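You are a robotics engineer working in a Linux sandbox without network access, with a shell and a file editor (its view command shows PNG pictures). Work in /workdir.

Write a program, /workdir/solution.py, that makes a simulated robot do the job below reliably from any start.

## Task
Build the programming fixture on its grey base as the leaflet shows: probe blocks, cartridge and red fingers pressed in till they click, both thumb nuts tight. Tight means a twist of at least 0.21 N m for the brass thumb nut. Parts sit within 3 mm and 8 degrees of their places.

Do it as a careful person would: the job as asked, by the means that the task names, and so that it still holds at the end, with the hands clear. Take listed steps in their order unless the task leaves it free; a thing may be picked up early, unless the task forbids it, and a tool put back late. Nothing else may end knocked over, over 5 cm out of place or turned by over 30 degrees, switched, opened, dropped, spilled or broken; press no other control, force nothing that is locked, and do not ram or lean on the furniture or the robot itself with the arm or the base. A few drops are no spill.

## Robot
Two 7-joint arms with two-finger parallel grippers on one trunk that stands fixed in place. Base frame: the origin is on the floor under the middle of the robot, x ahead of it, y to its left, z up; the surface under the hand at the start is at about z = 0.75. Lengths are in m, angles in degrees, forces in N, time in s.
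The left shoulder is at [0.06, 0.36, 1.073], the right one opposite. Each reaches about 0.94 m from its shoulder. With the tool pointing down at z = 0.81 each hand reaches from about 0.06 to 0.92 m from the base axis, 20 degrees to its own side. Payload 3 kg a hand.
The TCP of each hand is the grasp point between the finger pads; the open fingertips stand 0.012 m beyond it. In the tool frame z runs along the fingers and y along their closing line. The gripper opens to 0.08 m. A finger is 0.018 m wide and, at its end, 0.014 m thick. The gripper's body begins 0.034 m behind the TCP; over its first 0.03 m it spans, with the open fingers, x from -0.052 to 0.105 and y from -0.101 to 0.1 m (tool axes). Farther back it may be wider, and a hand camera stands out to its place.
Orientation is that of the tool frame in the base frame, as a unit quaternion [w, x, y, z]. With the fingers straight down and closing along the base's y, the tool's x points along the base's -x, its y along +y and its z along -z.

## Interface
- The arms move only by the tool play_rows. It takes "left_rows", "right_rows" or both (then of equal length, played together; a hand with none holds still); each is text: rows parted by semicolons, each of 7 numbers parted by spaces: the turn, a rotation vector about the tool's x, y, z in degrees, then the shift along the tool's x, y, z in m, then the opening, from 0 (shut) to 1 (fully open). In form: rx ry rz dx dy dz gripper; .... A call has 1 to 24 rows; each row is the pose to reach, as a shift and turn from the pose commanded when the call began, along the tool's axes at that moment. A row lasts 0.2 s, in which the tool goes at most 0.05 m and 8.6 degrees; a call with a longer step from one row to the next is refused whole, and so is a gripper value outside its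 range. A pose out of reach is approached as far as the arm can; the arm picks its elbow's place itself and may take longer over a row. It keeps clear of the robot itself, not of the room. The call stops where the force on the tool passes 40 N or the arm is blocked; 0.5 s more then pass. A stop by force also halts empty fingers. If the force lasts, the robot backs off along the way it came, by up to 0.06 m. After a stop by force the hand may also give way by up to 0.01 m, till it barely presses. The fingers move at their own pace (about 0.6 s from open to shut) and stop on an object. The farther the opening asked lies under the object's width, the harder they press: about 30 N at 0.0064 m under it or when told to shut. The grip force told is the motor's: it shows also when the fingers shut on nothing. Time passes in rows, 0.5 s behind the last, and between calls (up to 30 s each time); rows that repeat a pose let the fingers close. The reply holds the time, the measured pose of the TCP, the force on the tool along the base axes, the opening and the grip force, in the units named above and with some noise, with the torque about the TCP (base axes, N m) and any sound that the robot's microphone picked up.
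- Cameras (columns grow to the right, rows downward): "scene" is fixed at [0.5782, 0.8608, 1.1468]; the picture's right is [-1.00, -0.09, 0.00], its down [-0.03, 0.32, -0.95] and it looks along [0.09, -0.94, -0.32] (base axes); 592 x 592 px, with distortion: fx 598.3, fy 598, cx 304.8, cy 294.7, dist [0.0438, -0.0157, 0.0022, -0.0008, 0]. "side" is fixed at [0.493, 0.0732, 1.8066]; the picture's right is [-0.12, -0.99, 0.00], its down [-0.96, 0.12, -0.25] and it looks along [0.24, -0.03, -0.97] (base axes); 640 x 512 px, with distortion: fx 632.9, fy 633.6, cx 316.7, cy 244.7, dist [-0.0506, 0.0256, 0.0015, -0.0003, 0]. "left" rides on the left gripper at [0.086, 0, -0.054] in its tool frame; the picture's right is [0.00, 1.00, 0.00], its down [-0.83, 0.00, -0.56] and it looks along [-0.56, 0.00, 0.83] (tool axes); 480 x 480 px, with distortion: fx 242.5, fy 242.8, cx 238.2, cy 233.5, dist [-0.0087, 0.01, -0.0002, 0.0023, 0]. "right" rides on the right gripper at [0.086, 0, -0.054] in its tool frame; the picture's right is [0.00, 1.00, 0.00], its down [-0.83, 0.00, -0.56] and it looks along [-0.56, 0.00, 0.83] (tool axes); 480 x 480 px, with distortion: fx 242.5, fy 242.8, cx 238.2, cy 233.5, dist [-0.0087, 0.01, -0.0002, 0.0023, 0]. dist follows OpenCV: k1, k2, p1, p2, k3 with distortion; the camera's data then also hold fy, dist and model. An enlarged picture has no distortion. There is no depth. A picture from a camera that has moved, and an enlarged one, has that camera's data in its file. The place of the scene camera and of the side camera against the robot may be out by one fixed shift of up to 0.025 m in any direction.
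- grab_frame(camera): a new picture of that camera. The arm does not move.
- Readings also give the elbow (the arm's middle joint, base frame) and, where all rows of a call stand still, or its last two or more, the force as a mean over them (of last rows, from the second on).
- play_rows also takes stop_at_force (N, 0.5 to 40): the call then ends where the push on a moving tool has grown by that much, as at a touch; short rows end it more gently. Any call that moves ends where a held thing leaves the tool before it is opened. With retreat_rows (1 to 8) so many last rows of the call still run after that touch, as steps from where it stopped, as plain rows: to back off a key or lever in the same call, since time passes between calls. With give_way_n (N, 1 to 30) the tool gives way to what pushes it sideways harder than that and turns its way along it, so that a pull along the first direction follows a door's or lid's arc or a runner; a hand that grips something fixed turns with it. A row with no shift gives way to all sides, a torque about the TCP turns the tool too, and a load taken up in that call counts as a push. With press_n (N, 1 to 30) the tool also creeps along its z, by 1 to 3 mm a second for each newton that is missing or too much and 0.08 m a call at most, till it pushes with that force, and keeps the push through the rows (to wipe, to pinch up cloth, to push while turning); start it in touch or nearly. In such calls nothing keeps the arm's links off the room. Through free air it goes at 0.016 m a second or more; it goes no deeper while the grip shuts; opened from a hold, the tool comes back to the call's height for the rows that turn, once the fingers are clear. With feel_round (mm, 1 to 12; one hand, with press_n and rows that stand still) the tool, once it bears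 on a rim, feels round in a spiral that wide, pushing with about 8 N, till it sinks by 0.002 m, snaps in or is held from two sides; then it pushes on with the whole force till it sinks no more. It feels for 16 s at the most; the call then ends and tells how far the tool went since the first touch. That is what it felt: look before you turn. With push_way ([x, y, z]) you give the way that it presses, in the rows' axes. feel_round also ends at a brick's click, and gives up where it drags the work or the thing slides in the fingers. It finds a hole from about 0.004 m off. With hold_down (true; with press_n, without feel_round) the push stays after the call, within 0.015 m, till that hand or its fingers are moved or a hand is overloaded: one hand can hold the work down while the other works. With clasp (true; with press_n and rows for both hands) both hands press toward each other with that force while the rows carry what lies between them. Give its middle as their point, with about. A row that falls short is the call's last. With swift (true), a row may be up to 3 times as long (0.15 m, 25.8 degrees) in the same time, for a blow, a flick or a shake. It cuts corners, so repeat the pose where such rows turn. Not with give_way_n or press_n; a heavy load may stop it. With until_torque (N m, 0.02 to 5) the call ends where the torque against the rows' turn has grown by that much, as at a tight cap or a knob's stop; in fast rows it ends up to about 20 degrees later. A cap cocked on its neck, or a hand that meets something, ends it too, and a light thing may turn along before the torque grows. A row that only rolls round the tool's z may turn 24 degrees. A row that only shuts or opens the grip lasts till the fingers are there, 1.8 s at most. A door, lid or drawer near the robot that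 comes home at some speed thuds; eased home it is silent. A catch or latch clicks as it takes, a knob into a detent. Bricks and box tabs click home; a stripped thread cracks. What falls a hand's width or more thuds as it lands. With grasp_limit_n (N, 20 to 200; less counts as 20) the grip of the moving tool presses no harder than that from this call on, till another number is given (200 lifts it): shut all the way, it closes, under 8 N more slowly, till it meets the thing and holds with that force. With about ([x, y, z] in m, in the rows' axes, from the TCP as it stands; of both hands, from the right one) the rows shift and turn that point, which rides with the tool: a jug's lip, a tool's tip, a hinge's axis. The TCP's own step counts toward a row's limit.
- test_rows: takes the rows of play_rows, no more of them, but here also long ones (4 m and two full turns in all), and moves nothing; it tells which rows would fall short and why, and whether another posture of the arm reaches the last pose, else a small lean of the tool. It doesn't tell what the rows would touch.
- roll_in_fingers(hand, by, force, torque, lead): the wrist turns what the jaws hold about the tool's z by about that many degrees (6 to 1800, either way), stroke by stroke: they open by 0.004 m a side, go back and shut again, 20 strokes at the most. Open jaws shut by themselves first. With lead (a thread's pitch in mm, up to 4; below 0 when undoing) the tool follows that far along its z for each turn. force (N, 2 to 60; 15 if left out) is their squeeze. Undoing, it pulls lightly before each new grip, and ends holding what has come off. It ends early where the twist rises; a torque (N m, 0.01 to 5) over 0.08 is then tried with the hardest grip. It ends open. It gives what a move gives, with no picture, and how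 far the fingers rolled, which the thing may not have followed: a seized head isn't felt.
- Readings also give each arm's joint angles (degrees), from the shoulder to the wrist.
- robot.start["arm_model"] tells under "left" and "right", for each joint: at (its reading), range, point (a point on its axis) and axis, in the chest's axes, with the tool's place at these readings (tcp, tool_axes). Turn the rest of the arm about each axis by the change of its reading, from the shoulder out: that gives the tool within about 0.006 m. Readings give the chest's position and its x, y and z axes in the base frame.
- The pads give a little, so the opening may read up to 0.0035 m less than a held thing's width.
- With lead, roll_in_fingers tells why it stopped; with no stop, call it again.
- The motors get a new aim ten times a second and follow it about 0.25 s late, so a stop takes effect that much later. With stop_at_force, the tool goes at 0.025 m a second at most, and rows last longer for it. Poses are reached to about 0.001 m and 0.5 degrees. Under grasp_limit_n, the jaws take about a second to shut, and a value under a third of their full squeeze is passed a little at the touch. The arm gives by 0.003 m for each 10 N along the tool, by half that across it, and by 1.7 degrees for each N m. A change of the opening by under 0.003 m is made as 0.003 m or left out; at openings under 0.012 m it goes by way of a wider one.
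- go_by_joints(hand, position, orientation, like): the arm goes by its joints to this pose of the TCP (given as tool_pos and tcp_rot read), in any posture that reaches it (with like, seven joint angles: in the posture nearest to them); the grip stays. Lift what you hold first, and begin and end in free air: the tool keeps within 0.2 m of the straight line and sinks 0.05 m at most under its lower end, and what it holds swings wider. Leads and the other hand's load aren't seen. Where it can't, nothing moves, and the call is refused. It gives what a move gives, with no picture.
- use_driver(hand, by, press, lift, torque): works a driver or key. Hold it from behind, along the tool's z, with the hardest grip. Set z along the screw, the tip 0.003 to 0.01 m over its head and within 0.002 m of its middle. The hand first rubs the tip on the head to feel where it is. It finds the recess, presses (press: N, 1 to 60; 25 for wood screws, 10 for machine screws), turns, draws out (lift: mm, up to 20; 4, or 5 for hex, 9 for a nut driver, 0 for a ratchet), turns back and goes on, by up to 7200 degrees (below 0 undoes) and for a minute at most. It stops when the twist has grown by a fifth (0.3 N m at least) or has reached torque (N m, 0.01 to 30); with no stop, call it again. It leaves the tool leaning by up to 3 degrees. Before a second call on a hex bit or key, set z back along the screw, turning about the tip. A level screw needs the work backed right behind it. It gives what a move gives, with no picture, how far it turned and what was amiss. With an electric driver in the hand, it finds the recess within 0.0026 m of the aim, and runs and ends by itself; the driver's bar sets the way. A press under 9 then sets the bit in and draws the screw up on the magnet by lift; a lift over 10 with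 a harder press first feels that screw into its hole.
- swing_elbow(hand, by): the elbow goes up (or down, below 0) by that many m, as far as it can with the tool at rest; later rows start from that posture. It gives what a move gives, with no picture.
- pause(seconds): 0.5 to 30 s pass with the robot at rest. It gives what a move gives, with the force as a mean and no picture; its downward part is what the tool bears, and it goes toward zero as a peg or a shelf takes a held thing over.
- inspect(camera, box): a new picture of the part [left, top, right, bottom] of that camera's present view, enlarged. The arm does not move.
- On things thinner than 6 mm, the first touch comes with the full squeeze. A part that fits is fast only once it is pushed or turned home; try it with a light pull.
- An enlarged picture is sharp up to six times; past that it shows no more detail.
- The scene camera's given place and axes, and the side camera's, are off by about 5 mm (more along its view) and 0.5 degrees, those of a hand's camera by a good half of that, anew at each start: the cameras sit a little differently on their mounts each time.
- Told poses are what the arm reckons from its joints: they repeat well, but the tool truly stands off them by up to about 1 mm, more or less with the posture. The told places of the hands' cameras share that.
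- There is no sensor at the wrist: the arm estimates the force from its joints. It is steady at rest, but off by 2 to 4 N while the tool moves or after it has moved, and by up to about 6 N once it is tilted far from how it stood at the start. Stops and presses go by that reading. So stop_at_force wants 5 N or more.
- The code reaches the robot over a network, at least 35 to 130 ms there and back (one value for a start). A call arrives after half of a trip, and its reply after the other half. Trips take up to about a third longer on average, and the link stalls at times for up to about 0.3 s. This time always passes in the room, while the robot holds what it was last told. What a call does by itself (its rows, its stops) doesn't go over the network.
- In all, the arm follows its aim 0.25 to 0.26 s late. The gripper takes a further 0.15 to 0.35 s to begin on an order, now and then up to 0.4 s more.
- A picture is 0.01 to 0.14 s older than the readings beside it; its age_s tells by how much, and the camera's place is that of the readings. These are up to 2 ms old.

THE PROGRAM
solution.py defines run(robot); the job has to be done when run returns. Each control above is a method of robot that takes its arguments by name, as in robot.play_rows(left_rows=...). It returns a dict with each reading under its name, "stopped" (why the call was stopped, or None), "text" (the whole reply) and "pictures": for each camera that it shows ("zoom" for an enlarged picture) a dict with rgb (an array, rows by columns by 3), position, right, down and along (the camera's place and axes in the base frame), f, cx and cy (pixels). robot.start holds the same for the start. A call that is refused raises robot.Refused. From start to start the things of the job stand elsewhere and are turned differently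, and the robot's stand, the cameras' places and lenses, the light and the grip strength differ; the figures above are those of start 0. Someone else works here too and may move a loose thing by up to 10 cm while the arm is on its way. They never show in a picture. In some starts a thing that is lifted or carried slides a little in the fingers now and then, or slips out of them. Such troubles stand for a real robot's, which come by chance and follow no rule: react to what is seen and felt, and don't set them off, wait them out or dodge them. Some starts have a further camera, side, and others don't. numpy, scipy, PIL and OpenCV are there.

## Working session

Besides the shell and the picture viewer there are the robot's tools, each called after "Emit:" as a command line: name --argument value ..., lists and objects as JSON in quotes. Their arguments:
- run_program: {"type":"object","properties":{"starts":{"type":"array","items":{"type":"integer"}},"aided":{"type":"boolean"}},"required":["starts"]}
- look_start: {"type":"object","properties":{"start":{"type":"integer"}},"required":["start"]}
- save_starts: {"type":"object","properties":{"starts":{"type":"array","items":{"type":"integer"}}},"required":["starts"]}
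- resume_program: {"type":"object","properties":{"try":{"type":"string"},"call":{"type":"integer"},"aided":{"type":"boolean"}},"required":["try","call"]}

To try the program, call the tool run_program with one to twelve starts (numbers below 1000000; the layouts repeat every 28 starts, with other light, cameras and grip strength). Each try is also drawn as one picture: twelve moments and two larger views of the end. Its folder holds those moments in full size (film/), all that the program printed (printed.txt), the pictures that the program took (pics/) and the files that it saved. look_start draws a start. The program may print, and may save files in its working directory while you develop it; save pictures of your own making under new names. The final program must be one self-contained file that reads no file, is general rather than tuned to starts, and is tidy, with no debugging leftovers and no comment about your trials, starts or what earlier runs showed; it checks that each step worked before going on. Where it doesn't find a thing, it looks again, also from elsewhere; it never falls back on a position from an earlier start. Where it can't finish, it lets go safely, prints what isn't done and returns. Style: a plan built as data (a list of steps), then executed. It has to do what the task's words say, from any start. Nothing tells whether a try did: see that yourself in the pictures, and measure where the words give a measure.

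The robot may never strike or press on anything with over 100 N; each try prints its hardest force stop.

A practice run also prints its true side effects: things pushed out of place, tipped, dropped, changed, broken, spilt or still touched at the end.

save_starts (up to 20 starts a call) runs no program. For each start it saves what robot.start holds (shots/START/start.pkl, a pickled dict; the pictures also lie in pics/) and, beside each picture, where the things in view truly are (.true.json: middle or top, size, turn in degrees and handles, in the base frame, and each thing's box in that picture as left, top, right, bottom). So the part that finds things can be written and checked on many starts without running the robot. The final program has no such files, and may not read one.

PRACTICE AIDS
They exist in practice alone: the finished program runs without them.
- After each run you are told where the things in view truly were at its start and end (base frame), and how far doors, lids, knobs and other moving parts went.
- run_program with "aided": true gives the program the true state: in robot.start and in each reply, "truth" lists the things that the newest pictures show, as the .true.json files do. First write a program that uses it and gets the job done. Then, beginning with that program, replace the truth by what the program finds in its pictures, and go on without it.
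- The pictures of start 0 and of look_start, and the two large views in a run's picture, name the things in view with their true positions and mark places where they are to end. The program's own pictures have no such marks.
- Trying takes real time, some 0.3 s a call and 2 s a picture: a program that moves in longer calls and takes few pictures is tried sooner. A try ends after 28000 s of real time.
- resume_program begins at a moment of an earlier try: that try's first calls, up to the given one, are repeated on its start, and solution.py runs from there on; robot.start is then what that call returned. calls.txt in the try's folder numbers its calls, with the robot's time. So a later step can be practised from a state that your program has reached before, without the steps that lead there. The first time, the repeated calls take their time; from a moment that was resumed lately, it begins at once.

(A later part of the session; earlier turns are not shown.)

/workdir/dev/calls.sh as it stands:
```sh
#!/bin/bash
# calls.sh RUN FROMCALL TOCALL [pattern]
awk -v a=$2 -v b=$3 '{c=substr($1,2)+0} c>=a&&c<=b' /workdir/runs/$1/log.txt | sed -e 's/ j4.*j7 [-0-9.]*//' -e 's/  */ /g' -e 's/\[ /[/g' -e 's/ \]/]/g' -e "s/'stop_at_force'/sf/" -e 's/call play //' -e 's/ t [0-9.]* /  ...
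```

Emit:
run_program --starts '[28,29,30,31,32,33,34,35,36,37]' --aided true

```text
start 28: the program ran to its end; ended at 1534 s after 1197 calls; force stops 0; side effects: none; picture: runs/040_start28/film.png
truly, at the start (base frame, m): cream nest plate middle [0.658, 0.295, 0.769], turned -85.0 degrees; orange pressure bar middle [0.763, 0.304, 0.77], turned -85.0 degrees; short white sleeve middle [0.846, 0.39, 0.761], turned -85.0 degrees; long black sleeve middle [0.85, 0.338, 0.766], turned -85.0 degrees; short white sleeve middle [0.855, 0.286, 0.761], turned -85.0 degrees; long black sleeve middle [0.859, 0.234, 0.766], turned -85.0 degrees; steel locating pin middle [0.838, -0.173, 0.782], turned -100.0 degrees; steel locating pin middle [0.831, -0.213, 0.782], turned -100.0 degrees; steel locating pin middle [0.824, -0.252, 0.782], turned -100.0 degrees; steel locating pin middle [0.818, -0.292, 0.782], turned -100.0 degrees; brown probe block middle [0.708, -0.126, 0.762], turned -48.0 degrees; red pressure finger middle [0.811, -0.331, 0.773], turned -100.0 degrees; brass thumb nut middle [0.675, -0.188, 0.757], turned -70.0 degrees; brown probe block middle [0.62, -0.127, 0.762], turned -121.0 degrees; red pressure finger middle [0.804, -0.371, 0.773], turned -100.0 degrees; brass thumb nut middle [0.617, -0.253, 0.757], turned -76.0 degrees
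truly, at the end (base frame, m): cream nest plate middle [0.769, 0.04, 0.797], turned -90.0 degrees; orange pressure bar middle [0.769, 0.04, 0.828], turned -90.0 degrees; short white sleeve middle [0.77, 0.122, 0.787], turned -123.0 degrees; long black sleeve middle [0.77, 0.122, 0.812], turned -96.0 degrees; short white sleeve middle [0.77, -0.042, 0.787], turned -114.0 degrees; long black sleeve middle [0.77, -0.042, 0.812], turned -101.0 degrees; steel locating pin middle [0.789, -0.001, 0.802], turned -150.0 degrees; steel locating pin middle [0.789, 0.063, 0.802], turned -90.0 degrees; steel locating pin middle [0.75, 0.017, 0.802], turned 177.0 degrees; steel locating pin middle [0.749, 0.082, 0.802], turned -86.0 degrees; brown probe block middle [0.77, 0.008, 0.792], turned -90.0 degrees; red pressure finger middle [0.769, 0.072, 0.825], turned -100.0 degrees; brass thumb nut middle [0.77, 0.122, 0.839], turned -45.0 degrees; brown probe block middle [0.77, 0.072, 0.792], turned -90.0 degrees; red pressure finger middle [0.769, 0.008, 0.825], turned -78.0 degrees; brass thumb nut middle [0.77, -0.042, 0.839], turned -69.0 degrees
[141] the probe block slipped out of the fingers
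[141] the left arm stopped: stopped in row 4 (left hand): the held thing left the tool; the commanded pose is now the measured one
[503] the locating pin slipped out of the fingers
[503] the right arm stopped: stopped in row 9 (right hand): the held thing left the tool; the commanded pose is now the measured one
real 1163

start 29: the program ran to its end; ended at 1346 s after 1070 calls; force stops 0; side effects: none; picture: runs/040_start29/film.png
truly, at the start (base frame, m): cream nest plate middle [0.645, 0.384, 0.769], turned -98.0 degrees; orange pressure bar middle [0.749, 0.369, 0.77], turned -98.0 degrees; short white sleeve middle [0.849, 0.434, 0.761], turned -98.0 degrees; long black sleeve middle [0.841, 0.382, 0.766], turned -98.0 degrees; short white sleeve middle [0.834, 0.331, 0.761], turned -98.0 degrees; long black sleeve middle [0.827, 0.279, 0.766], turned -98.0 degrees; steel locating pin middle [0.876, -0.206, 0.782], turned -104.0 degrees; steel locating pin middle [0.866, -0.245, 0.782], turned -104.0 degrees; steel locating pin middle [0.856, -0.284, 0.782], turned -104.0 degrees; steel locating pin middle [0.846, -0.323, 0.782], turned -104.0 degrees; brown probe block middle [0.719, -0.175, 0.762], turned -61.0 degrees; red pressure finger middle [0.837, -0.362, 0.773], turned -104.0 degrees; brass thumb nut middle [0.643, -0.109, 0.757], turned -117.0 degrees; brown probe block middle [0.746, -0.286, 0.762], turned -97.0 degrees; red pressure finger middle [0.827, -0.401, 0.773], turned -104.0 degrees; brass thumb nut middle [0.641, -0.172, 0.757], turned -118.0 degrees
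truly, at the end (base frame, m): cream nest plate middle [0.77, 0.04, 0.797], turned 90.0 degrees; orange pressure bar middle [0.77, 0.04, 0.828], turned 90.0 degrees; short white sleeve middle [0.77, -0.041, 0.787], turned -144.0 degrees; long black sleeve middle [0.77, 0.122, 0.812], turned -121.0 degrees; short white sleeve middle [0.77, 0.122, 0.787], turned -127.0 degrees; long black sleeve middle [0.77, -0.042, 0.812], turned -124.0 degrees; steel locating pin middle [0.79, -0.001, 0.802], turned -150.0 degrees; steel locating pin middle [0.75, 0.017, 0.802], turned -113.0 degrees; brown probe block middle [0.77, 0.008, 0.792], turned 90.0 degrees; red pressure finger middle [0.77, 0.008, 0.825], turned -110.0 degrees; brass thumb nut middle [0.77, 0.122, 0.839], turned -96.0 degrees; brown probe block middle [0.77, 0.072, 0.792], turned -90.0 degrees; red pressure finger middle [0.77, 0.072, 0.825], turned -71.0 degrees; brass thumb nut middle [0.77, -0.042, 0.839], turned -122.0 degrees; green firmware cartridge middle [0.818, 0.04, 0.795], turned -90.0 degrees; blue plate rest middle [0.731, 0.372, 0.758], turned -98.0 degrees
real 993

start 30: the program ran to its end; ended at 1390 s after 1136 calls; force stops 0; side effects: none; picture: runs/040_start30/film.png
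truly, at the start (base frame, m): cream nest plate middle [0.627, 0.378, 0.769], turned -97.0 degrees; orange pressure bar middle [0.731, 0.365, 0.77], turned -97.0 degrees; short white sleeve middle [0.83, 0.432, 0.761], turned -97.0 degrees; long black sleeve middle [0.824, 0.38, 0.766], turned -97.0 degrees; short white sleeve middle [0.818, 0.329, 0.761], turned -97.0 degrees; long black sleeve middle [0.811, 0.277, 0.766], turned -97.0 degrees; steel locating pin middle [0.803, -0.187, 0.782], turned -73.0 degrees; steel locating pin middle [0.815, -0.225, 0.782], turned -73.0 degrees; steel locating pin middle [0.826, -0.264, 0.782], turned -73.0 degrees; steel locating pin middle [0.838, -0.302, 0.782], turned -73.0 degrees; brown probe block middle [0.657, -0.114, 0.762], turned -48.0 degrees; red pressure finger middle [0.849, -0.34, 0.773], turned -73.0 degrees; brass thumb nut middle [0.578, -0.13, 0.757], turned -56.0 degrees; brown probe block middle [0.719, -0.214, 0.762], turned -100.0 degrees; red pressure finger middle [0.86, -0.379, 0.773], turned -73.0 degrees; brass thumb nut middle [0.569, -0.186, 0.757], turned -117.0 degrees
truly, at the end (base frame, m): cream nest plate middle [0.77, 0.041, 0.797], turned 90.0 degrees; orange pressure bar middle [0.77, 0.041, 0.828], turned 90.0 degrees; short white sleeve middle [0.77, -0.041, 0.787], turned -121.0 degrees; long black sleeve middle [0.77, 0.122, 0.812], turned -116.0 degrees; short white sleeve middle [0.77, 0.122, 0.787], turned -113.0 degrees; long black sleeve middle [0.77, -0.042, 0.812], turned -121.0 degrees; steel locating pin middle [0.751, 0.081, 0.802], turned -69.0 degrees; steel locating pin middle [0.751, 0.018, 0.802], turned -97.0 degrees; steel locating pin middle [0.791,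 0.063, 0.802], turned -52.0 degrees; brown probe block middle [0.77, 0.072, 0.792], turned -90.0 degrees; red pressure finger middle [0.77, 0.009, 0.825], turned -22.0 degrees; brass thumb nut middle [0.77, 0.122, 0.839], turned -41.0 degrees; brown probe block middle [0.77, 0.008, 0.792], turned -90.0 degrees; red pressure finger middle [0.77, 0.073, 0.825], turned -43.0 degrees; brass thumb nut middle [0.77, -0.042, 0.839], turned -121.0 degrees; green firmware cartridge middle [0.818, 0.04, 0.795], turned -89.0 degrees
real 1045

start 31: the program ran to its end; ended at 1412 s after 1140 calls; force stops 0; side effects: none; picture: runs/040_start31/film.png
truly, at the start (base frame, m): cream nest plate middle [0.672, 0.28, 0.769], turned -76.0 degrees; orange pressure bar middle [0.774, 0.305, 0.77], turned -76.0 degrees; short white sleeve middle [0.843, 0.402, 0.761], turned -76.0 degrees; long black sleeve middle [0.855, 0.352, 0.766], turned -76.0 degrees; short white sleeve middle [0.867, 0.301, 0.761], turned -76.0 degrees; long black sleeve middle [0.88, 0.251, 0.766], turned -76.0 degrees; steel locating pin middle [0.819, -0.147, 0.782], turned -74.0 degrees; steel locating pin middle [0.83, -0.186, 0.782], turned -74.0 degrees; steel locating pin middle [0.841, -0.224, 0.782], turned -74.0 degrees; steel locating pin middle [0.852, -0.263, 0.782], turned -74.0 degrees; brown probe block middle [0.72, -0.171, 0.762], turned -68.0 degrees; red pressure finger middle [0.863, -0.301, 0.773], turned -74.0 degrees; brass thumb nut middle [0.627, -0.212, 0.757], turned -114.0 degrees; brown probe block middle [0.717, -0.267, 0.762], turned -86.0 degrees; red pressure finger middle [0.873, -0.34, 0.773], turned -74.0 degrees; brass thumb nut middle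 [0.611, -0.268, 0.757], turned -72.0 degrees
truly, at the end (base frame, m): cream nest plate middle [0.769, 0.039, 0.797], turned -90.0 degrees; orange pressure bar middle [0.77, 0.04, 0.828], turned -90.0 degrees; short white sleeve middle [0.77, 0.122, 0.787], turned -79.0 degrees; long black sleeve middle [0.77, 0.122, 0.812], turned -98.0 degrees; short white sleeve middle [0.77, -0.042, 0.787], turned -103.0 degrees; long black sleeve middle [0.77, -0.042, 0.812], turned -96.0 degrees; steel locating pin middle [0.749, 0.016, 0.802], turned -99.0 degrees; steel locating pin middle [0.789, -0.002, 0.802], turned -134.0 degrees; steel locating pin middle [0.789, 0.062, 0.802], turned -65.0 degrees; steel locating pin middle [0.749, 0.081, 0.802], turned -76.0 degrees; brown probe block middle [0.77, 0.008, 0.792], turned 90.0 degrees; red pressure finger middle [0.77, 0.008, 0.825], turned -47.0 degrees; brass thumb nut middle [0.77, -0.042, 0.839], turned -116.0 degrees; brown probe block middle [0.77, 0.072, 0.792], turned -90.0 degrees; red pressure finger middle [0.77, 0.072, 0.825], turned -4.0 degrees; brass thumb nut middle [0.77, 0.122, 0.839], turned -45.0 degrees
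real 1073

start 32: the program ran to its end; ended at 1425 s after 1129 calls; force stops 0; side effects: none; picture: runs/040_start32/film.png
truly, at the start (base frame, m): cream nest plate middle [0.648, 0.328, 0.769], turned -103.0 degrees; orange pressure bar middle [0.751, 0.305, 0.77], turned -103.0 degrees; short white sleeve middle [0.855, 0.362, 0.761], turned -103.0 degrees; long black sleeve middle [0.844, 0.311, 0.766], turned -103.0 degrees; short white sleeve middle [0.833, 0.261, 0.761], turned -103.0 degrees; long black sleeve middle [0.822, 0.21, 0.766], turned -103.0 degrees; steel locating pin middle [0.866, -0.187, 0.782], turned -98.0 degrees; steel locating pin middle [0.861, -0.226, 0.782], turned -98.0 degrees; steel locating pin middle [0.856, -0.266, 0.782], turned -98.0 degrees; steel locating pin middle [0.85, -0.306, 0.782], turned -98.0 degrees; brown probe block middle [0.635, -0.079, 0.762], turned -51.0 degrees; red pressure finger middle [0.845, -0.345, 0.773], turned -98.0 degrees; brass thumb nut middle [0.563, -0.066, 0.757], turned -70.0 degrees; brown probe block middle [0.766, -0.235, 0.762], turned -130.0 degrees; red pressure finger middle [0.84, -0.385, 0.773], turned -98.0 degrees; brass thumb nut middle [0.658, -0.145, 0.757], turned -119.0 degrees
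truly, at the end (base frame, m): cream nest plate middle [0.771, 0.04, 0.797], turned 90.0 degrees; orange pressure bar middle [0.77, 0.04, 0.828], turned 90.0 degrees; short white sleeve middle [0.77, -0.042, 0.787], turned -143.0 degrees; long black sleeve middle [0.769, 0.122, 0.812], turned -118.0 degrees; short white sleeve middle [0.77, 0.122, 0.787], turned -113.0 degrees; long black sleeve middle [0.77, -0.042, 0.812], turned -145.0 degrees; steel locating pin middle [0.79, -0.001, 0.802], turned -149.0 degrees; steel locating pin middle [0.751, 0.081, 0.802], turned -109.0 degrees; steel locating pin middle [0.751, 0.017, 0.802], turned -119.0 degrees; steel locating pin middle [0.791, 0.063, 0.802], turned -81.0 degrees; brown probe block middle [0.77, 0.072, 0.792], turned -90.0 degrees; red pressure finger middle [0.77, 0.008, 0.825], turned -111.0 degrees; brass thumb nut middle [0.77, 0.122, 0.839], turned -57.0 degrees; brown probe block middle [0.77, 0.008, 0.792], turned -90.0 degrees; red pressure finger middle [0.77, 0.072, 0.825], turned -62.0 degrees; brass thumb nut middle [0.77, -0.042, 0.839], turned -117.0 degrees
[227] the cartridge is no longer where it was
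real 1100

start 33: the program ran to its end; ended at 1381 s after 1045 calls; force stops 0; side effects: none; picture: runs/040_start33/film.png
truly, at the start (base frame, m): cream nest plate middle [0.636, 0.364, 0.769], turned -100.0 degrees; orange pressure bar middle [0.739, 0.347, 0.77], turned -100.0 degrees; short white sleeve middle [0.841, 0.408, 0.761], turned -100.0 degrees; long black sleeve middle [0.832, 0.357, 0.766], turned -100.0 degrees; short white sleeve middle [0.824, 0.306, 0.761], turned -100.0 degrees; long black sleeve middle [0.815, 0.254, 0.766], turned -100.0 degrees; steel locating pin middle [0.873, -0.185, 0.782], turned -102.0 degrees; steel locating pin middle [0.865, -0.224, 0.782], turned -102.0 degrees; steel locating pin middle [0.856, -0.263, 0.782], turned -102.0 degrees; steel locating pin middle [0.848, -0.302, 0.782], turned -102.0 degrees; brown probe block middle [0.733, -0.144, 0.762], turned -85.0 degrees; red pressure finger middle [0.84, -0.341, 0.773], turned -102.0 degrees; brass thumb nut middle [0.552, -0.173, 0.757], turned -91.0 degrees; brown probe block middle [0.641, -0.196, 0.762], turned -101.0 degrees; red pressure finger middle [0.831, -0.38, 0.773], turned -102.0 degrees; brass thumb nut middle [0.672, -0.252, 0.757], turned -112.0 degrees
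truly, at the end (base frame, m): cream nest plate middle [0.77, 0.04, 0.797], turned 90.0 degrees; orange pressure bar middle [0.77, 0.039, 0.828], turned 90.0 degrees; short white sleeve middle [0.77, 0.122, 0.787], turned -113.0 degrees; long black sleeve middle [0.77, 0.122, 0.812], turned -118.0 degrees; short white sleeve middle [0.77, -0.042, 0.787], turned -134.0 degrees; long black sleeve middle [0.769, -0.042, 0.812], turned -116.0 degrees; steel locating pin middle [0.75, 0.081, 0.802], turned -104.0 degrees; steel locating pin middle [0.75, 0.017, 0.802], turned -120.0 degrees; steel locating pin middle [0.79, -0.001, 0.802], turned -144.0 degrees; brown probe block middle [0.77, 0.008, 0.792], turned -90.0 degrees; red pressure finger middle [0.77, 0.007, 0.825], turned -117.0 degrees; brass thumb nut middle [0.77, 0.122, 0.839], turned -70.0 degrees; brown probe block middle [0.77, 0.072, 0.792], turned -90.0 degrees; red pressure finger middle [0.77, 0.071, 0.825], turned -71.0 degrees; brass thumb nut middle [0.77, -0.042, 0.839], turned -104.0 degrees; green firmware cartridge middle [0.818, 0.04, 0.795], turned -90.0 degrees
real 1017

start 34: the program ran to its end; ended at 2901 s after 3002 calls; force stops 0; side effects: none; picture: runs/040_start34/film.png
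truly, at the start (base frame, m): cream nest plate middle [0.612, 0.303, 0.769], turned -97.0 degrees; orange pressure bar middle [0.716, 0.289, 0.77], turned -97.0 degrees; short white sleeve middle [0.815, 0.355, 0.761], turned -97.0 degrees; long black sleeve middle [0.808, 0.304, 0.766], turned -97.0 degrees; short white sleeve middle [0.802, 0.252, 0.761], turned -97.0 degrees; long black sleeve middle [0.795, 0.201, 0.766], turned -97.0 degrees; steel locating pin middle [0.883, -0.169, 0.782], turned -113.0 degrees; steel locating pin middle [0.867, -0.205, 0.782], turned -113.0 degrees; steel locating pin middle [0.851, -0.242, 0.782], turned -113.0 degrees; steel locating pin middle [0.836, -0.279, 0.782], turned -113.0 degrees; brown probe block middle [0.694, -0.116, 0.762], turned -99.0 degrees; red pressure finger middle [0.82, -0.316, 0.773], turned -113.0 degrees; brass thumb nut middle [0.627, -0.185, 0.757], turned -103.0 degrees; brown probe block middle [0.695, -0.213, 0.762], turned -72.0 degrees; red pressure finger middle [0.805, -0.353, 0.773], turned -113.0 degrees; brass thumb nut middle [0.667, -0.29, 0.757], turned -62.0 degrees
truly, at the end (base frame, m): cream nest plate middle [0.77, 0.039, 0.797], turned 90.0 degrees; orange pressure bar middle [0.77, 0.04, 0.828], turned 90.0 degrees; short white sleeve middle [0.77, 0.121, 0.787], turned -118.0 degrees; long black sleeve middle [0.77, 0.122, 0.812], turned -140.0 degrees; short white sleeve middle [0.77, -0.042, 0.787], turned -109.0 degrees; long black sleeve middle [0.77, -0.042, 0.812], turned -87.0 degrees; steel locating pin middle [0.853, 0.124, 0.755], turned -34.0 degrees; steel locating pin middle [0.764, 0.003, 0.801], turned -177.0 degrees; steel locating pin middle [0.762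, 0.057, 0.802], turned -31.0 degrees; steel locating pin middle [0.75, 0.017, 0.802], turned -166.0 degrees; brown probe block middle [0.77, 0.072, 0.792], turned -89.0 degrees; red pressure finger middle [0.77, 0.072, 0.825], turned -86.0 degrees; brass thumb nut middle [0.77, 0.122, 0.839], turned -84.0 degrees; brown probe block middle [0.77, 0.008, 0.792], turned 90.0 degrees; red pressure finger middle [0.77, 0.008, 0.825], turned -106.0 degrees; brass thumb nut middle [0.77, -0.042, 0.839], turned -54.0 degrees
[772] a locating pin has left its hole
[773] a locating pin has left its hole
[774] a locating pin has left its hole
[1025] the locating pin slipped out of the fingers
[1025] the right arm stopped: stopped in row 4 (right hand): the held thing left the tool; the commanded pose is now the measured one
[1176] no hand can bring the locating pin to its place
[1186] no hand can bring the locating pin to its place
[1457] no hand can bring the locating pin to its place
[1466] no hand can bring the locating pin to its place
[1475] no hand can bring the locating pin to its place
[1484] no hand can bring the locating pin to its place
[1493] no hand can bring the locating pin to its place
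[1502] no hand can bring the locating pin to its place
[1511] no hand can bring the locating pin to its place
[1520] no hand can bring the locating pin to its place
[1529] no hand can bring the locating pin to its place
[1636] a locating pin has left its hole
[1637] a locating pin has left its hole
[1638] a locating pin has left its hole
[2168] no hand can bring the locating pin to its place
[2181] no hand can bring the locating pin to its place
[2194] no hand can bring the locating pin to its place
[2230] no hand can bring the locating pin to its place
[2307] no hand can bring the locating pin to its place
[2320] no hand can bring the locating pin to its place
[2356] no hand can bring the locating pin to its place
[2369] no hand can bring the locating pin to its place
[2382] no hand can bring the locating pin to its place
[2426] no hand can bring the locating pin to its place
[2439] no hand can bring the locating pin to its place
[2452] no hand can bring the locating pin to its place
[2488] no hand can bring the locating pin to its place
[2501] no hand can bring the locating pin to its place
[2514] no hand can bring the locating pin to its place
[2550] no hand can bring the locating pin to its place
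[2601] no hand can bring the locating pin to its place
[2614] no hand can bring the locating pin to its place
[3002] not done: locating pin at (41, 20, -2) mm on the nest plate
[3002] not done: locating pin at (-41, -20, -2) mm on the nest plate
[3002] not done: locating pin at (23, -20, -2) mm on the nest plate
real 2542

start 35: the program ran to its end; ended at 1391 s after 1071 calls; force stops 0; side effects: none; picture: runs/040_start35/film.png
truly, at the start (base frame, m): cream nest plate middle [0.667, 0.317, 0.769], turned -67.0 degrees; orange pressure bar middle [0.764, 0.357, 0.77], turned -67.0 degrees; short white sleeve middle [0.817, 0.464, 0.761], turned -67.0 degrees; long black sleeve middle [0.837, 0.416, 0.766], turned -67.0 degrees; short white sleeve middle [0.857, 0.368, 0.761], turned -67.0 degrees; long black sleeve middle [0.877, 0.32, 0.766], turned -67.0 degrees; steel locating pin middle [0.824, -0.157, 0.782], turned -85.0 degrees; steel locating pin middle [0.827, -0.197, 0.782], turned -85.0 degrees; steel locating pin middle [0.83, -0.237, 0.782], turned -85.0 degrees; steel locating pin middle [0.834, -0.277, 0.782], turned -85.0 degrees; brown probe block middle [0.666, -0.185, 0.762], turned -93.0 degrees; red pressure finger middle [0.837, -0.317, 0.773], turned -85.0 degrees; brass thumb nut middle [0.606, -0.12, 0.757], turned -70.0 degrees; brown probe block middle [0.722, -0.218, 0.762], turned -113.0 degrees; red pressure finger middle [0.841, -0.357, 0.773], turned -85.0 degrees; brass thumb nut middle [0.565, -0.24, 0.757], turned -111.0 degrees
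truly, at the end (base frame, m): cream nest plate middle [0.769, 0.039, 0.797], turned -90.0 degrees; orange pressure bar middle [0.77, 0.041, 0.828], turned -90.0 degrees; short white sleeve middle [0.77, 0.122, 0.787], turned -101.0 degrees; long black sleeve middle [0.77, 0.121, 0.812], turned -88.0 degrees; short white sleeve middle [0.77, -0.042, 0.787], turned -92.0 degrees; long black sleeve middle [0.77, -0.042, 0.812], turned -88.0 degrees; steel locating pin middle [0.749, 0.016, 0.802], turned -102.0 degrees; steel locating pin middle [0.789, -0.001, 0.802], turned -133.0 degrees; steel locating pin middle [0.789, 0.062, 0.802], turned -71.0 degrees; steel locating pin middle [0.749, 0.081, 0.802], turned -80.0 degrees; brown probe block middle [0.77, 0.072, 0.792], turned -91.0 degrees; red pressure finger middle [0.77, 0.009, 0.825], turned -50.0 degrees; brass thumb nut middle [0.77, 0.122, 0.839], turned -58.0 degrees; brown probe block middle [0.77, 0.008, 0.792], turned -90.0 degrees; red pressure finger middle [0.77, 0.073, 0.825], turned -6.0 degrees; brass thumb nut middle [0.77, -0.042, 0.839], turned -109.0 degrees
[212] the cartridge is no longer where it was
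real 1060

start 36: the program ran to its end; ended at 1394 s after 1057 calls; force stops 0; side effects: none; picture: runs/040_start36/film.png
truly, at the start (base frame, m): cream nest plate middle [0.664, 0.341, 0.769], turned -109.0 degrees; orange pressure bar middle [0.763, 0.307, 0.77], turned -109.0 degrees; short white sleeve middle [0.874, 0.351, 0.761], turned -109.0 degrees; long black sleeve middle [0.857, 0.302, 0.766], turned -109.0 degrees; short white sleeve middle [0.84, 0.253, 0.761], turned -109.0 degrees; long black sleeve middle [0.822, 0.203, 0.766], turned -109.0 degrees; steel locating pin middle [0.854, -0.166, 0.782], turned -106.0 degrees; steel locating pin middle [0.844, -0.205, 0.782], turned -106.0 degrees; steel locating pin middle [0.833, -0.243, 0.782], turned -106.0 degrees; steel locating pin middle [0.822, -0.282, 0.782], turned -106.0 degrees; brown probe block middle [0.644, -0.084, 0.762], turned -58.0 degrees; red pressure finger middle [0.811, -0.32, 0.773], turned -106.0 degrees; brass thumb nut middle [0.651, -0.161, 0.757], turned -100.0 degrees; brown probe block middle [0.71, -0.153, 0.762], turned -127.0 degrees; red pressure finger middle [0.801, -0.359, 0.773], turned -106.0 degrees; brass thumb nut middle [0.588, -0.258, 0.757], turned -100.0 degrees
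truly, at the end (base frame, m): cream nest plate middle [0.77, 0.04, 0.797], turned 90.0 degrees; orange pressure bar middle [0.77, 0.04, 0.828], turned 90.0 degrees; short white sleeve middle [0.77, -0.042, 0.787], turned -135.0 degrees; long black sleeve middle [0.77, -0.042, 0.812], turned -144.0 degrees; short white sleeve middle [0.77, 0.122, 0.787], turned -108.0 degrees; long black sleeve middle [0.77, 0.122, 0.812], turned -130.0 degrees; steel locating pin middle [0.789, -0.001, 0.802], turned -155.0 degrees; steel locating pin middle [0.75, 0.081, 0.802], turned -110.0 degrees; steel locating pin middle [0.75, 0.017, 0.802], turned -119.0 degrees; steel locating pin middle [0.79, 0.063, 0.802], turned -83.0 degrees; brown probe block middle [0.77, 0.072, 0.792], turned -90.0 degrees; red pressure finger middle [0.77, 0.008, 0.825], turned -133.0 degrees; brass thumb nut middle [0.77, 0.122, 0.839], turned -92.0 degrees; brown probe block middle [0.77, 0.008, 0.792], turned -90.0 degrees; red pressure finger middle [0.77, 0.072, 0.825], turned -75.0 degrees; brass thumb nut middle [0.77, -0.042, 0.839], turned -98.0 degrees
real 1045

start 37: the program ran to its end; ended at 1394 s after 1080 calls; force stops 0; side effects: none; picture: runs/040_start37/film.png
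truly, at the start (base frame, m): cream nest plate middle [0.631, 0.362, 0.769], turned -76.0 degrees; orange pressure bar middle [0.734, 0.387, 0.77], turned -76.0 degrees; short white sleeve middle [0.803, 0.484, 0.761], turned -76.0 degrees; long black sleeve middle [0.815, 0.433, 0.766], turned -76.0 degrees; short white sleeve middle [0.827, 0.383, 0.761], turned -76.0 degrees; long black sleeve middle [0.839, 0.332, 0.766], turned -76.0 degrees; steel locating pin middle [0.877, -0.161, 0.782], turned -97.0 degrees; steel locating pin middle [0.872, -0.201, 0.782], turned -97.0 degrees; steel locating pin middle [0.866, -0.24, 0.782], turned -97.0 degrees; steel locating pin middle [0.861, -0.28, 0.782], turned -97.0 degrees; brown probe block middle [0.646, -0.113, 0.762], turned -57.0 degrees; red pressure finger middle [0.856, -0.32, 0.773], turned -97.0 degrees; brass thumb nut middle [0.639, -0.197, 0.757], turned -89.0 degrees; brown probe block middle [0.749, -0.171, 0.762], turned -62.0 degrees; red pressure finger middle [0.851, -0.36, 0.773], turned -97.0 degrees; brass thumb nut middle [0.649, -0.326, 0.757], turned -107.0 degrees
truly, at the end (base frame, m): cream nest plate middle [0.769, 0.04, 0.797], turned -90.0 degrees; orange pressure bar middle [0.77, 0.04, 0.828], turned -90.0 degrees; short white sleeve middle [0.77, 0.122, 0.787], turned -107.0 degrees; long black sleeve middle [0.77, -0.042, 0.812], turned -113.0 degrees; short white sleeve middle [0.77, -0.042, 0.787], turned -104.0 degrees; long black sleeve middle [0.77, 0.122, 0.812], turned -97.0 degrees; steel locating pin middle [0.749, 0.017, 0.802], turned -104.0 degrees; steel locating pin middle [0.789, 0.063, 0.802], turned -86.0 degrees; steel locating pin middle [0.789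, -0.001, 0.802], turned -150.0 degrees; steel locating pin middle [0.75, 0.081, 0.802], turned -91.0 degrees; brown probe block middle [0.77, 0.072, 0.792], turned -90.0 degrees; red pressure finger middle [0.77, 0.072, 0.825], turned -117.0 degrees; brass thumb nut middle [0.77, 0.122, 0.839], turned -70.0 degrees; brown probe block middle [0.77, 0.008, 0.792], turned 90.0 degrees; red pressure finger middle [0.77, 0.008, 0.825], turned -71.0 degrees; brass thumb nut middle [0.77, -0.042, 0.839], turned -89.0 degrees
real 1018
```

```bash
cd /workdir; cp -r src dev/src_040; cat dev/own.py | head -30; python3 dev/own.py runs/040_start29 runs/040_start30 runs/040_start33 runs/040_start34 2>&1 | cut -c1-220 | tail -60
```

```text
import sys; sys.path.insert(0,'/workdir/dev')
from rl import *
H=np.array([(790,63),(790,-1),(750,81),(750,17)])
for r in sys.argv[1:]:
    L=pickle.load(open(r+'/log.pkl','rb')); V=L['views']; out=[];last=None
    for c in sorted(V):
        t=V[c]['truth']; t=t['things'] if isinstance(t,dict) else t
        P=[(np.array(x['centre'])*1e3,x['tilt']) for x in t or [] if 'pin' in x['name']]
        if np.hypot(*(V[c]['tool'][:2,3]-(0.77,0.04)))>0.07: continue
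        s=''.join(n if any(np.abs(p[:2]-h).max()<2.5 and p[2]<803.5 and k<10 for p,k in P) else n.lower() if any(np.abs(p[:2]-h).max()<2.5 and p[2]<812 and k<10 for p,k in P) else '' for n,h in zip('ABCD',H))
        s+='!'*sum(k>30 for p,k in P)
        if s!=last: out.append(s); last=s
    print(r[-11:],*out[:12])
040_start29  d D cD CD bCD BCD aBCD ABCD
040_start30  d D cD CD bCD CD bCD CD bCD BCD aBCD
040_start33  d D cD CD bCD BCD aBCD ABCD
040_start34  d D cD CD bCD BCD CD bCD BCD CD bCD
```

```bash
cd /workdir && grep -n "=== step" runs/040_start34/log.txt | cut -c1-90; dev/calls.sh 040_start34 735 775
```

```text
64:[124]   === step 0 probe block clock 158.8 real 98
192:[230]   === step 1 probe block clock 271.4 real 177
285:[311]   === step 2 cartridge clock 360.5 real 235
359:[377]   === step 3 white sleeve clock 440.0 real 288
409:[421]   === step 4 white sleeve clock 493.9 real 328
456:[462]   === step 5 nest plate clock 541.6 real 360
510:[508]   === step 6 locating pin clock 598.5 real 410
580:[562]   === step 7 locating pin clock 658.3 real 453
643:[608]   === step 8 locating pin clock 708.6 real 489
797:[718]   === step 9 locating pin clock 819.4 real 578
875:[774]   === step 6 locating pin clock 874.7 real 619
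1482:[1176]   === step 7 locating pin clock 1200.8 real 937
1913:[1457]   === step 8 locating pin clock 1424.8 real 1162
1987:[1529]   === step 10 black sleeve clock 1512.3 real 1227
2046:[1580]   === step 11 black sleeve clock 1578.9 real 1281
2117:[1638]   === step 6 locating pin clock 1644.2 real 1334
2677:[1982]   === step 7 locating pin clock 1865.8 real 1565
3348:[2382]   === step 9 locating pin clock 2121.0 real 1861
3716:[2614]   === step 12 pressure bar clock 2289.8 real 2045
3831:[2711]   === step 13 thumb nut clock 2393.0 real 2123
3943:[2819]   === step 14 thumb nut clock 2593.9 real 2277
4051:[2923]   === step 15 red finger clock 2796.1 real 2443
4089:[2958]   === step 16 red finger clock 2842.8 real 2490
[735] r 4 [879.1 -168.5 876.1] F [2.4, -0.4, -0.8] o 0.0075 36.0
[736] r 8 [787.2 61.4 874.9] F [0.2, -0.3, -0.3] o 0.0075 36.1
[737] r 1 [787.7 64. 875.4] F [1.1, 1.1, 0.1] o 0.0075 35.9
[739] fit#272 aim nest plate 1 q=0.98 [768.54 40.01 797.28] tilt 0.0 d [0.18 0.01 0.] [0. -0. 0.15] true-err [-0.46 1.01 0.28] tilt 0
[740] r 3 [787.2 62.4 837.5] F [1.1, 0.1, 0.5] o 0.0075 36.1
[742] fit#273 check_load locating pin 1 q=1.00 [788.49 62.79 822.45] tilt 0.1 d [0. -0.01 -0.01] [-0. -0. -0.] true-err [-1.51 0.79 0.45] tilt 2
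[742] fit#274 check_load locating pin 1 q=0.99 [788.96 62.94 822.25] tilt 0.7 d [-0.37 -0.02 0.37] [0.07 0.65 -0.03] true-err [-1.04 0.94 0.25] tilt 2
[743] r 1 {sf: 12} [786.7 63. 828.6] F [2.0, 0.1, -0.9] o 0.0075 36.3
[744] r 1 {sf: 12} [787.3 62.1 827.2] F [1.3, -0.5, -1.5] o 0.0075 36.2
[745] r 1 {sf: 12} [786.2 62.6 828.3] F [1.4, 0.9, -1.5] o 0.0075 36.3
[746] r 1 {sf: 12} [786.2 62.1 827.7] F [1.5, 1.1, 0.0] o 0.0075 36.4
[747] r 1 {sf: 12} [786.3 62.1 827.9] F [1.6, 1.1, 0.1] o 0.0075 35.4
[748] r 1 {sf: 12} [786.9 62.8 827.7] F [0.7, 1.0, -1.2] o 0.0075 35.8
[749] r 1 {sf: 12} [787.1 62.6 827.9] F [0.7, 0.9, -1.2] o 0.0075 35.9
[750] r 1 {sf: 12} [786.4 61.9 828.] F [0.5, -0.3, -0.5] o 0.0075 36.3
[751] r 1 {sf: 12} [786.2 62.1 827.7] F [0.5, -0.3, -0.4] o 0.0075 36.0
[752] r 1 {sf: 12} [786.9 62.9 827.4] F [0.8, -1.1, -0.7] o 0.0075 35.6
[753] r 4 {sf: 7} [786.9 62.6 823.] F [0.5, -0.9, 0.3] o 0.0075 35.6
[754] fit#275 check_load locating pin 1 q=0.99 [788.76 63.31 807.87] tilt 0.3 d [0. 0. 0.] [-0. 0. 0.] true-err [-0.24 0.31 -0.13] tilt 1
[754] fit#276 check_load locating pin 1 q=0.99 [788.65 63.28 807.9] tilt 0.4 d [0.09 0. -0.08] [0.02 0.12 -0.01] true-err [-0.35 0.28 -0.1] tilt 1
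[754] height 5.8 of 5.8 nudge [0. 0. 0.] off [0.15 0.15]
[755] fit#277 lies_level nest plate 1 q=0.98 [768.58 40.06 797.39] tilt 0.1 d [0.05 -0.04 0.11] [-0.1 -0. -0.03] true-err [-0.42 1.06 0.39] tilt 0
[755] fit#278 lies_level nest plate 1 q=0.97 [768.49 40.09 797.46] tilt 0.0 d [0.08 -0.19 -0.44] [3.96 -0. -0.03] true-err [-0.51 1.09 0.46] tilt 0
[755] fit#279 lies_level nest plate 1 q=0.97 [768.47 40.1 797.47] tilt 0.0 d [0.09 0.32 -0.43] [-4.03 -0. -0.03] true-err [-0.53 1.1 0.47] tilt 0
[755] fit#280 lies_level nest plate 1 q=0.63 [769.39 40.1 798.98] tilt 5.9 d [0.09 -1.45 0.34] [3.09 -0. -0.02] true-err [0.39 1.1 1.98] tilt 0
[755] fit#281 lies_level nest plate 1 q=0.66 [769.02 40.03 798.59] tilt 7.6 d [0.02 0.13 -0.06] [-1.43 0. 0.12] true-err [0.02 1.03 1.59] tilt 0
[755] tilt 0.1
[755] fit#282 lies_level nest plate 1 q=0.98 [768.66 40.01 797.28] tilt 0.0 d [0.12 -0. 0.] [0. -0. -0.02] true-err [-0.34 1.01 0.28] tilt 0
[755] along sight [-0.08 -0.03 0.03] off [-0.05 0.13 5.86]
[756] r 1 {sf: 12} [786.5 62.9 819.8] F [1.1, 1.0, -0.1] o 0.0075 36.1
[757] r 1 {sf: 12} [786.6 62.5 819.] F [0.4, 0.6, 0.7] o 0.0075 35.8
[758] r 1 {sf: 12} [786.6 62.4 819.1] F [0.5, 0.7, 0.7] o 0.0075 35.7
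[759] r 1 {sf: 12} [787.8 62.3 817.] F [2.2, 0.1, 0.8] o 0.0075 35.9
[760] r 1 {sf: 12} [787.7 62.3 817.2] F [1.9, 0.1, 0.6] o 0.0075 36.3
[761] r 1 {sf: 12} [786.7 62.6 817.3] F [1.5, -0.6, 1.4] o 0.0075 36.3
[762] ends [-0.14 0.25 0.06]
[763] fit#283 lies_level nest plate 1 q=0.95 [768.54 40.12 797.15] tilt 0.2 d [0.11 0.12 -0.12] [-0.18 -0. 0.07] true-err [-1.46 1.12 0.15] tilt 0
[763] fit#284 lies_level nest plate 1 q=0.93 [768.06 39.73 797.46] tilt 0.1 d [-0.27 0.36 -0.44] [4.09 0. 0.08] true-err [-1.94 0.73 0.46] tilt 0
[763] fit#285 lies_level nest plate 1 q=0.93 [768.02 39.72 797.48] tilt 0.1 d [-0.29 0.89 -0.42] [-3.88 0. 0.08] true-err [-1.98 0.72 0.48] tilt 0
[763] fit#286 lies_level nest plate 1 q=0.58 [769.12 39.48 798.83] tilt 5.3 d [-0.53 -1.07 0.19] [3.69 -0. 0.07] true-err [-0.88 0.48 1.83] tilt 0
[763] fit#287 lies_level nest plate 1 q=0.54 [769.17 40.04 798.59] tilt 8.8 d [0.03 0.11 -0.06] [-0.23 0. 0.18] true-err [-0.83 1.04 1.59] tilt 0
[763] tilt 0.18
[763] fit#288 lies_level nest plate 1 q=0.94 [768.31 39.94 797.28] tilt 0.0 d [-0.35 -0.07 0.] [0. -0. 0.08] true-err [-1.69 0.94 0.28] tilt 0
[764] r 3 [786.8 62.7 817.3] F [1.5, -0.4, 0.8] o 0.0145 0.1
[765] r 5 [786.6 62.3 862.5] F [1.6, -1.4, -0.6] o 0.0145 0.1
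[767] fit#289 sits locating pin 1 q=0.91 [789. 63.23 802.15] tilt 0.0 d [0.01 -0.08 0.07] [-0. -0. -0.03] true-err [-1. 0.23 0.15] tilt 0
[767] sits 0.91 0.58
[768] r 1 [786.3 62.2 875.8] F [2.5, 1.7, 0.0] o 0.08 0.0
[769] r 12 [770. -9.2 920.8] F [-0.3, 0.8, -0.1] o 0.08 0.0
[771] fit#290 sits locating pin 1 q=0.92 [789.06 63.39 802.05] tilt 0.0 d [-0.01 -0.14 -0.02] [0. 0. 0.01] true-err [-0.94 0.39 0.05] tilt 0
[771] sits 0.92 0.69
[772] fit#291 sits locating pin 1 q=0.07 [791.35 -0.23 802.08] tilt 0.0 d [0.33 0.1 0.01] [0. -0. -0.] true-err [28.35 -3.23 1.08] tilt 90
[772] sits 0.07 1.9
[772] a locating pin has left its hole
[773] fit#292 sits locating pin 1 q=0.20 [749.2 18.77 802.07] tilt 0.0 d [0.07 -0.17 -0.01] [-0. 0. -0.] true-err [-6.8 -7.23 -2.93] tilt 90
[773] sits 0.2 0.55
[773] a locating pin has left its hole
[774] fit#293 sits locating pin 1 q=0.11 [746.39 81.64 802.08] tilt 0.0 d [-0.46 0.01 0.01] [-0. -0. -0.] true-err [-2.61 -40.36 -2.92] tilt 90
[774] sits 0.11 2.41
[774] a locating pin has left its hole
[774] === step 6 locating pin clock 874.7 real 619
[775] r 17 [440. -458.9 1003.3] F [-0.1, -0.1, 0.3] o 0.08 0.1
```

```bash
cd /workdir && for r in runs/040_start*; do echo $r $(grep -h " ends " $r/log.txt | sed -e 's/.*ends//' -e 's/  */ /g' | tr '\n' ' '); done; cat dev/trace.py; python3 dev/trace.py 040_start34 pin | cut -c1-200 | head -90
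```

```text
runs/040_start28 [0.05 0.01 0.52] [0.44 0.37 0.93] [-0.22 -0.08 0.19] [-0.15 0.19 0.85] [0.01 0.08 1.16]
runs/040_start29 [ 0.22 -0.17 0.75] [ 0.07 -0.18 0.7 ] [-0.23 -0.15 0.13] [-0.37 -0.16 0.45]
runs/040_start30 [0.06 0.02 0.5 ] [-0.3 -0.11 0.43] [0.3 0.24 0.1 ] [-0.08 0.49 0.23]
runs/040_start31 [-0.01 -0.22 0.24] [-0.19 -0.19 0.35] [-0.14 0.39 0.46] [ 0.03 -0.48 0.48]
runs/040_start32 [-0.44 0.1 0.31] [0.3 0.25 0.57] [0.13 0.11 0.73] [0.03 0.03 0.72] [0.27 0.36 0.51]
runs/040_start33 [ 0.16 -0.08 0.74] [-0.05 0.65 0.38] [ 0.18 -0.17 0.3 ] [0.14 0.17 0.51]
runs/040_start34 [ 0.32 -0.01 0.62] [ 0.24 -0.26 0.64] [-0.38 -0.22 0.42] [ 0.08 -0.23 0.25] [0.41 0.29 1.07] [-0.14 0.25 0.06] [ 0.15 -0.09 0.32] [-0.21 -0.14 0.23] [-0.16 0.1 0.69] [-0.09 0.14 0.36] [-0.22 -0.09 0.68]
runs/040_start35 [ 0.2 -0.25 0.5 ] [0.23 0.07 0.78] [0.12 0.18 0.44] [-0.22 0.23 0.62] [0.1 0.02 0.71]
runs/040_start36 [0.01 0.39 0.49] [ 0.1 -0.04 0.64] [ 0.21 0.23 -0.06] [0.26 0.06 0.39]
runs/040_start37 [0.55 0.26 0.9 ] [0.26 0.15 0.32] [-0.07 0.31 0.74] [-0.1 0.47 0.82]
"""trace.py RUN NAME: changes of the true places of things of that name near the base"""
import sys; sys.path.insert(0,'/workdir/dev')
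from rl import *
R=Run(sys.argv[1]);seen=set();st={v['call']:k for k,v in R.log['states'].items()};prev=None
for c in sorted(R.views):
    T=R.views[c]['truth'] or [];T=T['things'] if isinstance(T,dict) else T
    now=[(tuple(int(round(x*1e3)) for x in t['centre']),t['tilt']) for t in T if sys.argv[2] in t['name'] and -0.1<t['centre'][1]<0.18]
    key=[(p[0]//3,p[1]//3,p[2]//3,t//5) for p,t in now]
    if set(key)-seen: print(c,'step',max([k for cc,k in st.items() if cc<=c],default=-1),now)
    seen|=set(key)
530 step 5 [((750, 16, 861), 1)]
533 step 5 [((751, 18, 822), 1)]
545 step 5 [((750, 17, 808), 1)]
554 step 5 [((750, 17, 802), 1)]
583 step 5 [((750, 17, 802), 0), ((749, 81, 861), 0)]
586 step 5 [((750, 17, 802), 0), ((749, 81, 822), 0)]
590 step 5 [((750, 17, 802), 0), ((750, 81, 808), 0)]
599 step 5 [((750, 17, 802), 0), ((750, 81, 802), 0)]
630 step 5 [((789, -1, 859), 2), ((750, 17, 802), 0), ((750, 81, 802), 0)]
633 step 5 [((791, -2, 821), 2), ((750, 17, 802), 0), ((750, 81, 802), 0)]
641 step 5 [((791, -1, 808), 2), ((750, 17, 802), 0), ((750, 81, 802), 0)]
655 step 5 [((790, -2, 802), 1), ((750, 17, 802), 0), ((750, 80, 802), 0)]
662 step 5 [((790, -3, 822), 1), ((750, 17, 802), 0), ((750, 80, 802), 0)]
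739 step 5 [((790, 64, 860), 2), ((790, -2, 802), 0), ((750, 17, 802), 0), ((750, 80, 802), 0)]
742 step 5 [((790, 62, 822), 2), ((790, -2, 802), 0), ((750, 17, 802), 0), ((750, 80, 802), 0)]
754 step 5 [((789, 63, 808), 1), ((790, -2, 802), 0), ((750, 17, 802), 0), ((750, 80, 802), 0)]
763 step 5 [((790, 63, 802), 1), ((763, 3, 801), 93), ((756, 26, 805), 90), ((750, 81, 803), 8)]
767 step 5 [((790, 63, 802), 0), ((763, 3, 801), 90), ((756, 26, 805), 90), ((749, 122, 805), 90)]
888 step 5 [((790, 63, 802), 0), ((763, 3, 801), 90), ((756, 26, 805), 90), ((749, 122, 821), 90)]
919 step 5 [((790, 63, 802), 0), ((763, 3, 801), 90), ((756, 21, 805), 89)]
921 step 5 [((790, 63, 802), 0), ((763, 3, 801), 90), ((756, 21, 821), 89)]
1124 step 5 [((790, 63, 802), 0), ((763, 3, 801), 90), ((750, 16, 860), 1)]
1127 step 5 [((790, 63, 802), 0), ((763, 3, 801), 90), ((749, 16, 822), 1)]
1140 step 5 [((789, 62, 804), 4), ((763, 3, 801), 90), ((750, 16, 802), 0)]
1144 step 5 [((789, 62, 802), 0), ((763, 3, 801), 90), ((750, 16, 859), 1)]
1147 step 5 [((789, 62, 802), 0), ((763, 3, 801), 90), ((751, 16, 821), 0)]
1159 step 5 [((789, 62, 802), 0), ((763, 3, 801), 90), ((749, 16, 808), 0)]
1167 step 5 [((789, 62, 802), 0), ((763, 3, 801), 90), ((749, 16, 802), 0)]
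1388 step 5 [((789, 62, 802), 0), ((763, 3, 801), 90), ((747, 80, 860), 0), ((749, 16, 802), 0)]
1400 step 5 [((789, 62, 802), 0), ((763, 3, 801), 90), ((749, 81, 808), 1), ((749, 16, 802), 0)]
1409 step 5 [((789, 63, 803), 1), ((763, 3, 801), 90), ((749, 81, 802), 0), ((749, 17, 802), 1)]
1416 step 5 [((789, 63, 802), 0), ((763, 3, 801), 90), ((751, 81, 821), 0), ((749, 17, 802), 0)]
1434 step 5 [((789, 63, 802), 0), ((763, 3, 801), 90), ((750, 80, 859), 1), ((750, 17, 802), 0)]
1437 step 5 [((789, 63, 802), 0), ((763, 3, 801), 90), ((750, 82, 822), 1), ((750, 17, 802), 0)]
1632 step 11 [((853, 124, 755), 90), ((764, 3, 801), 90), ((762, 58, 802), 99), ((751, 16, 803), 11)]
2997 step 16 [((853, 124, 755), 90), ((764, 3, 801), 90), ((762, 57, 802), 100), ((750, 17, 802), 0)]
```

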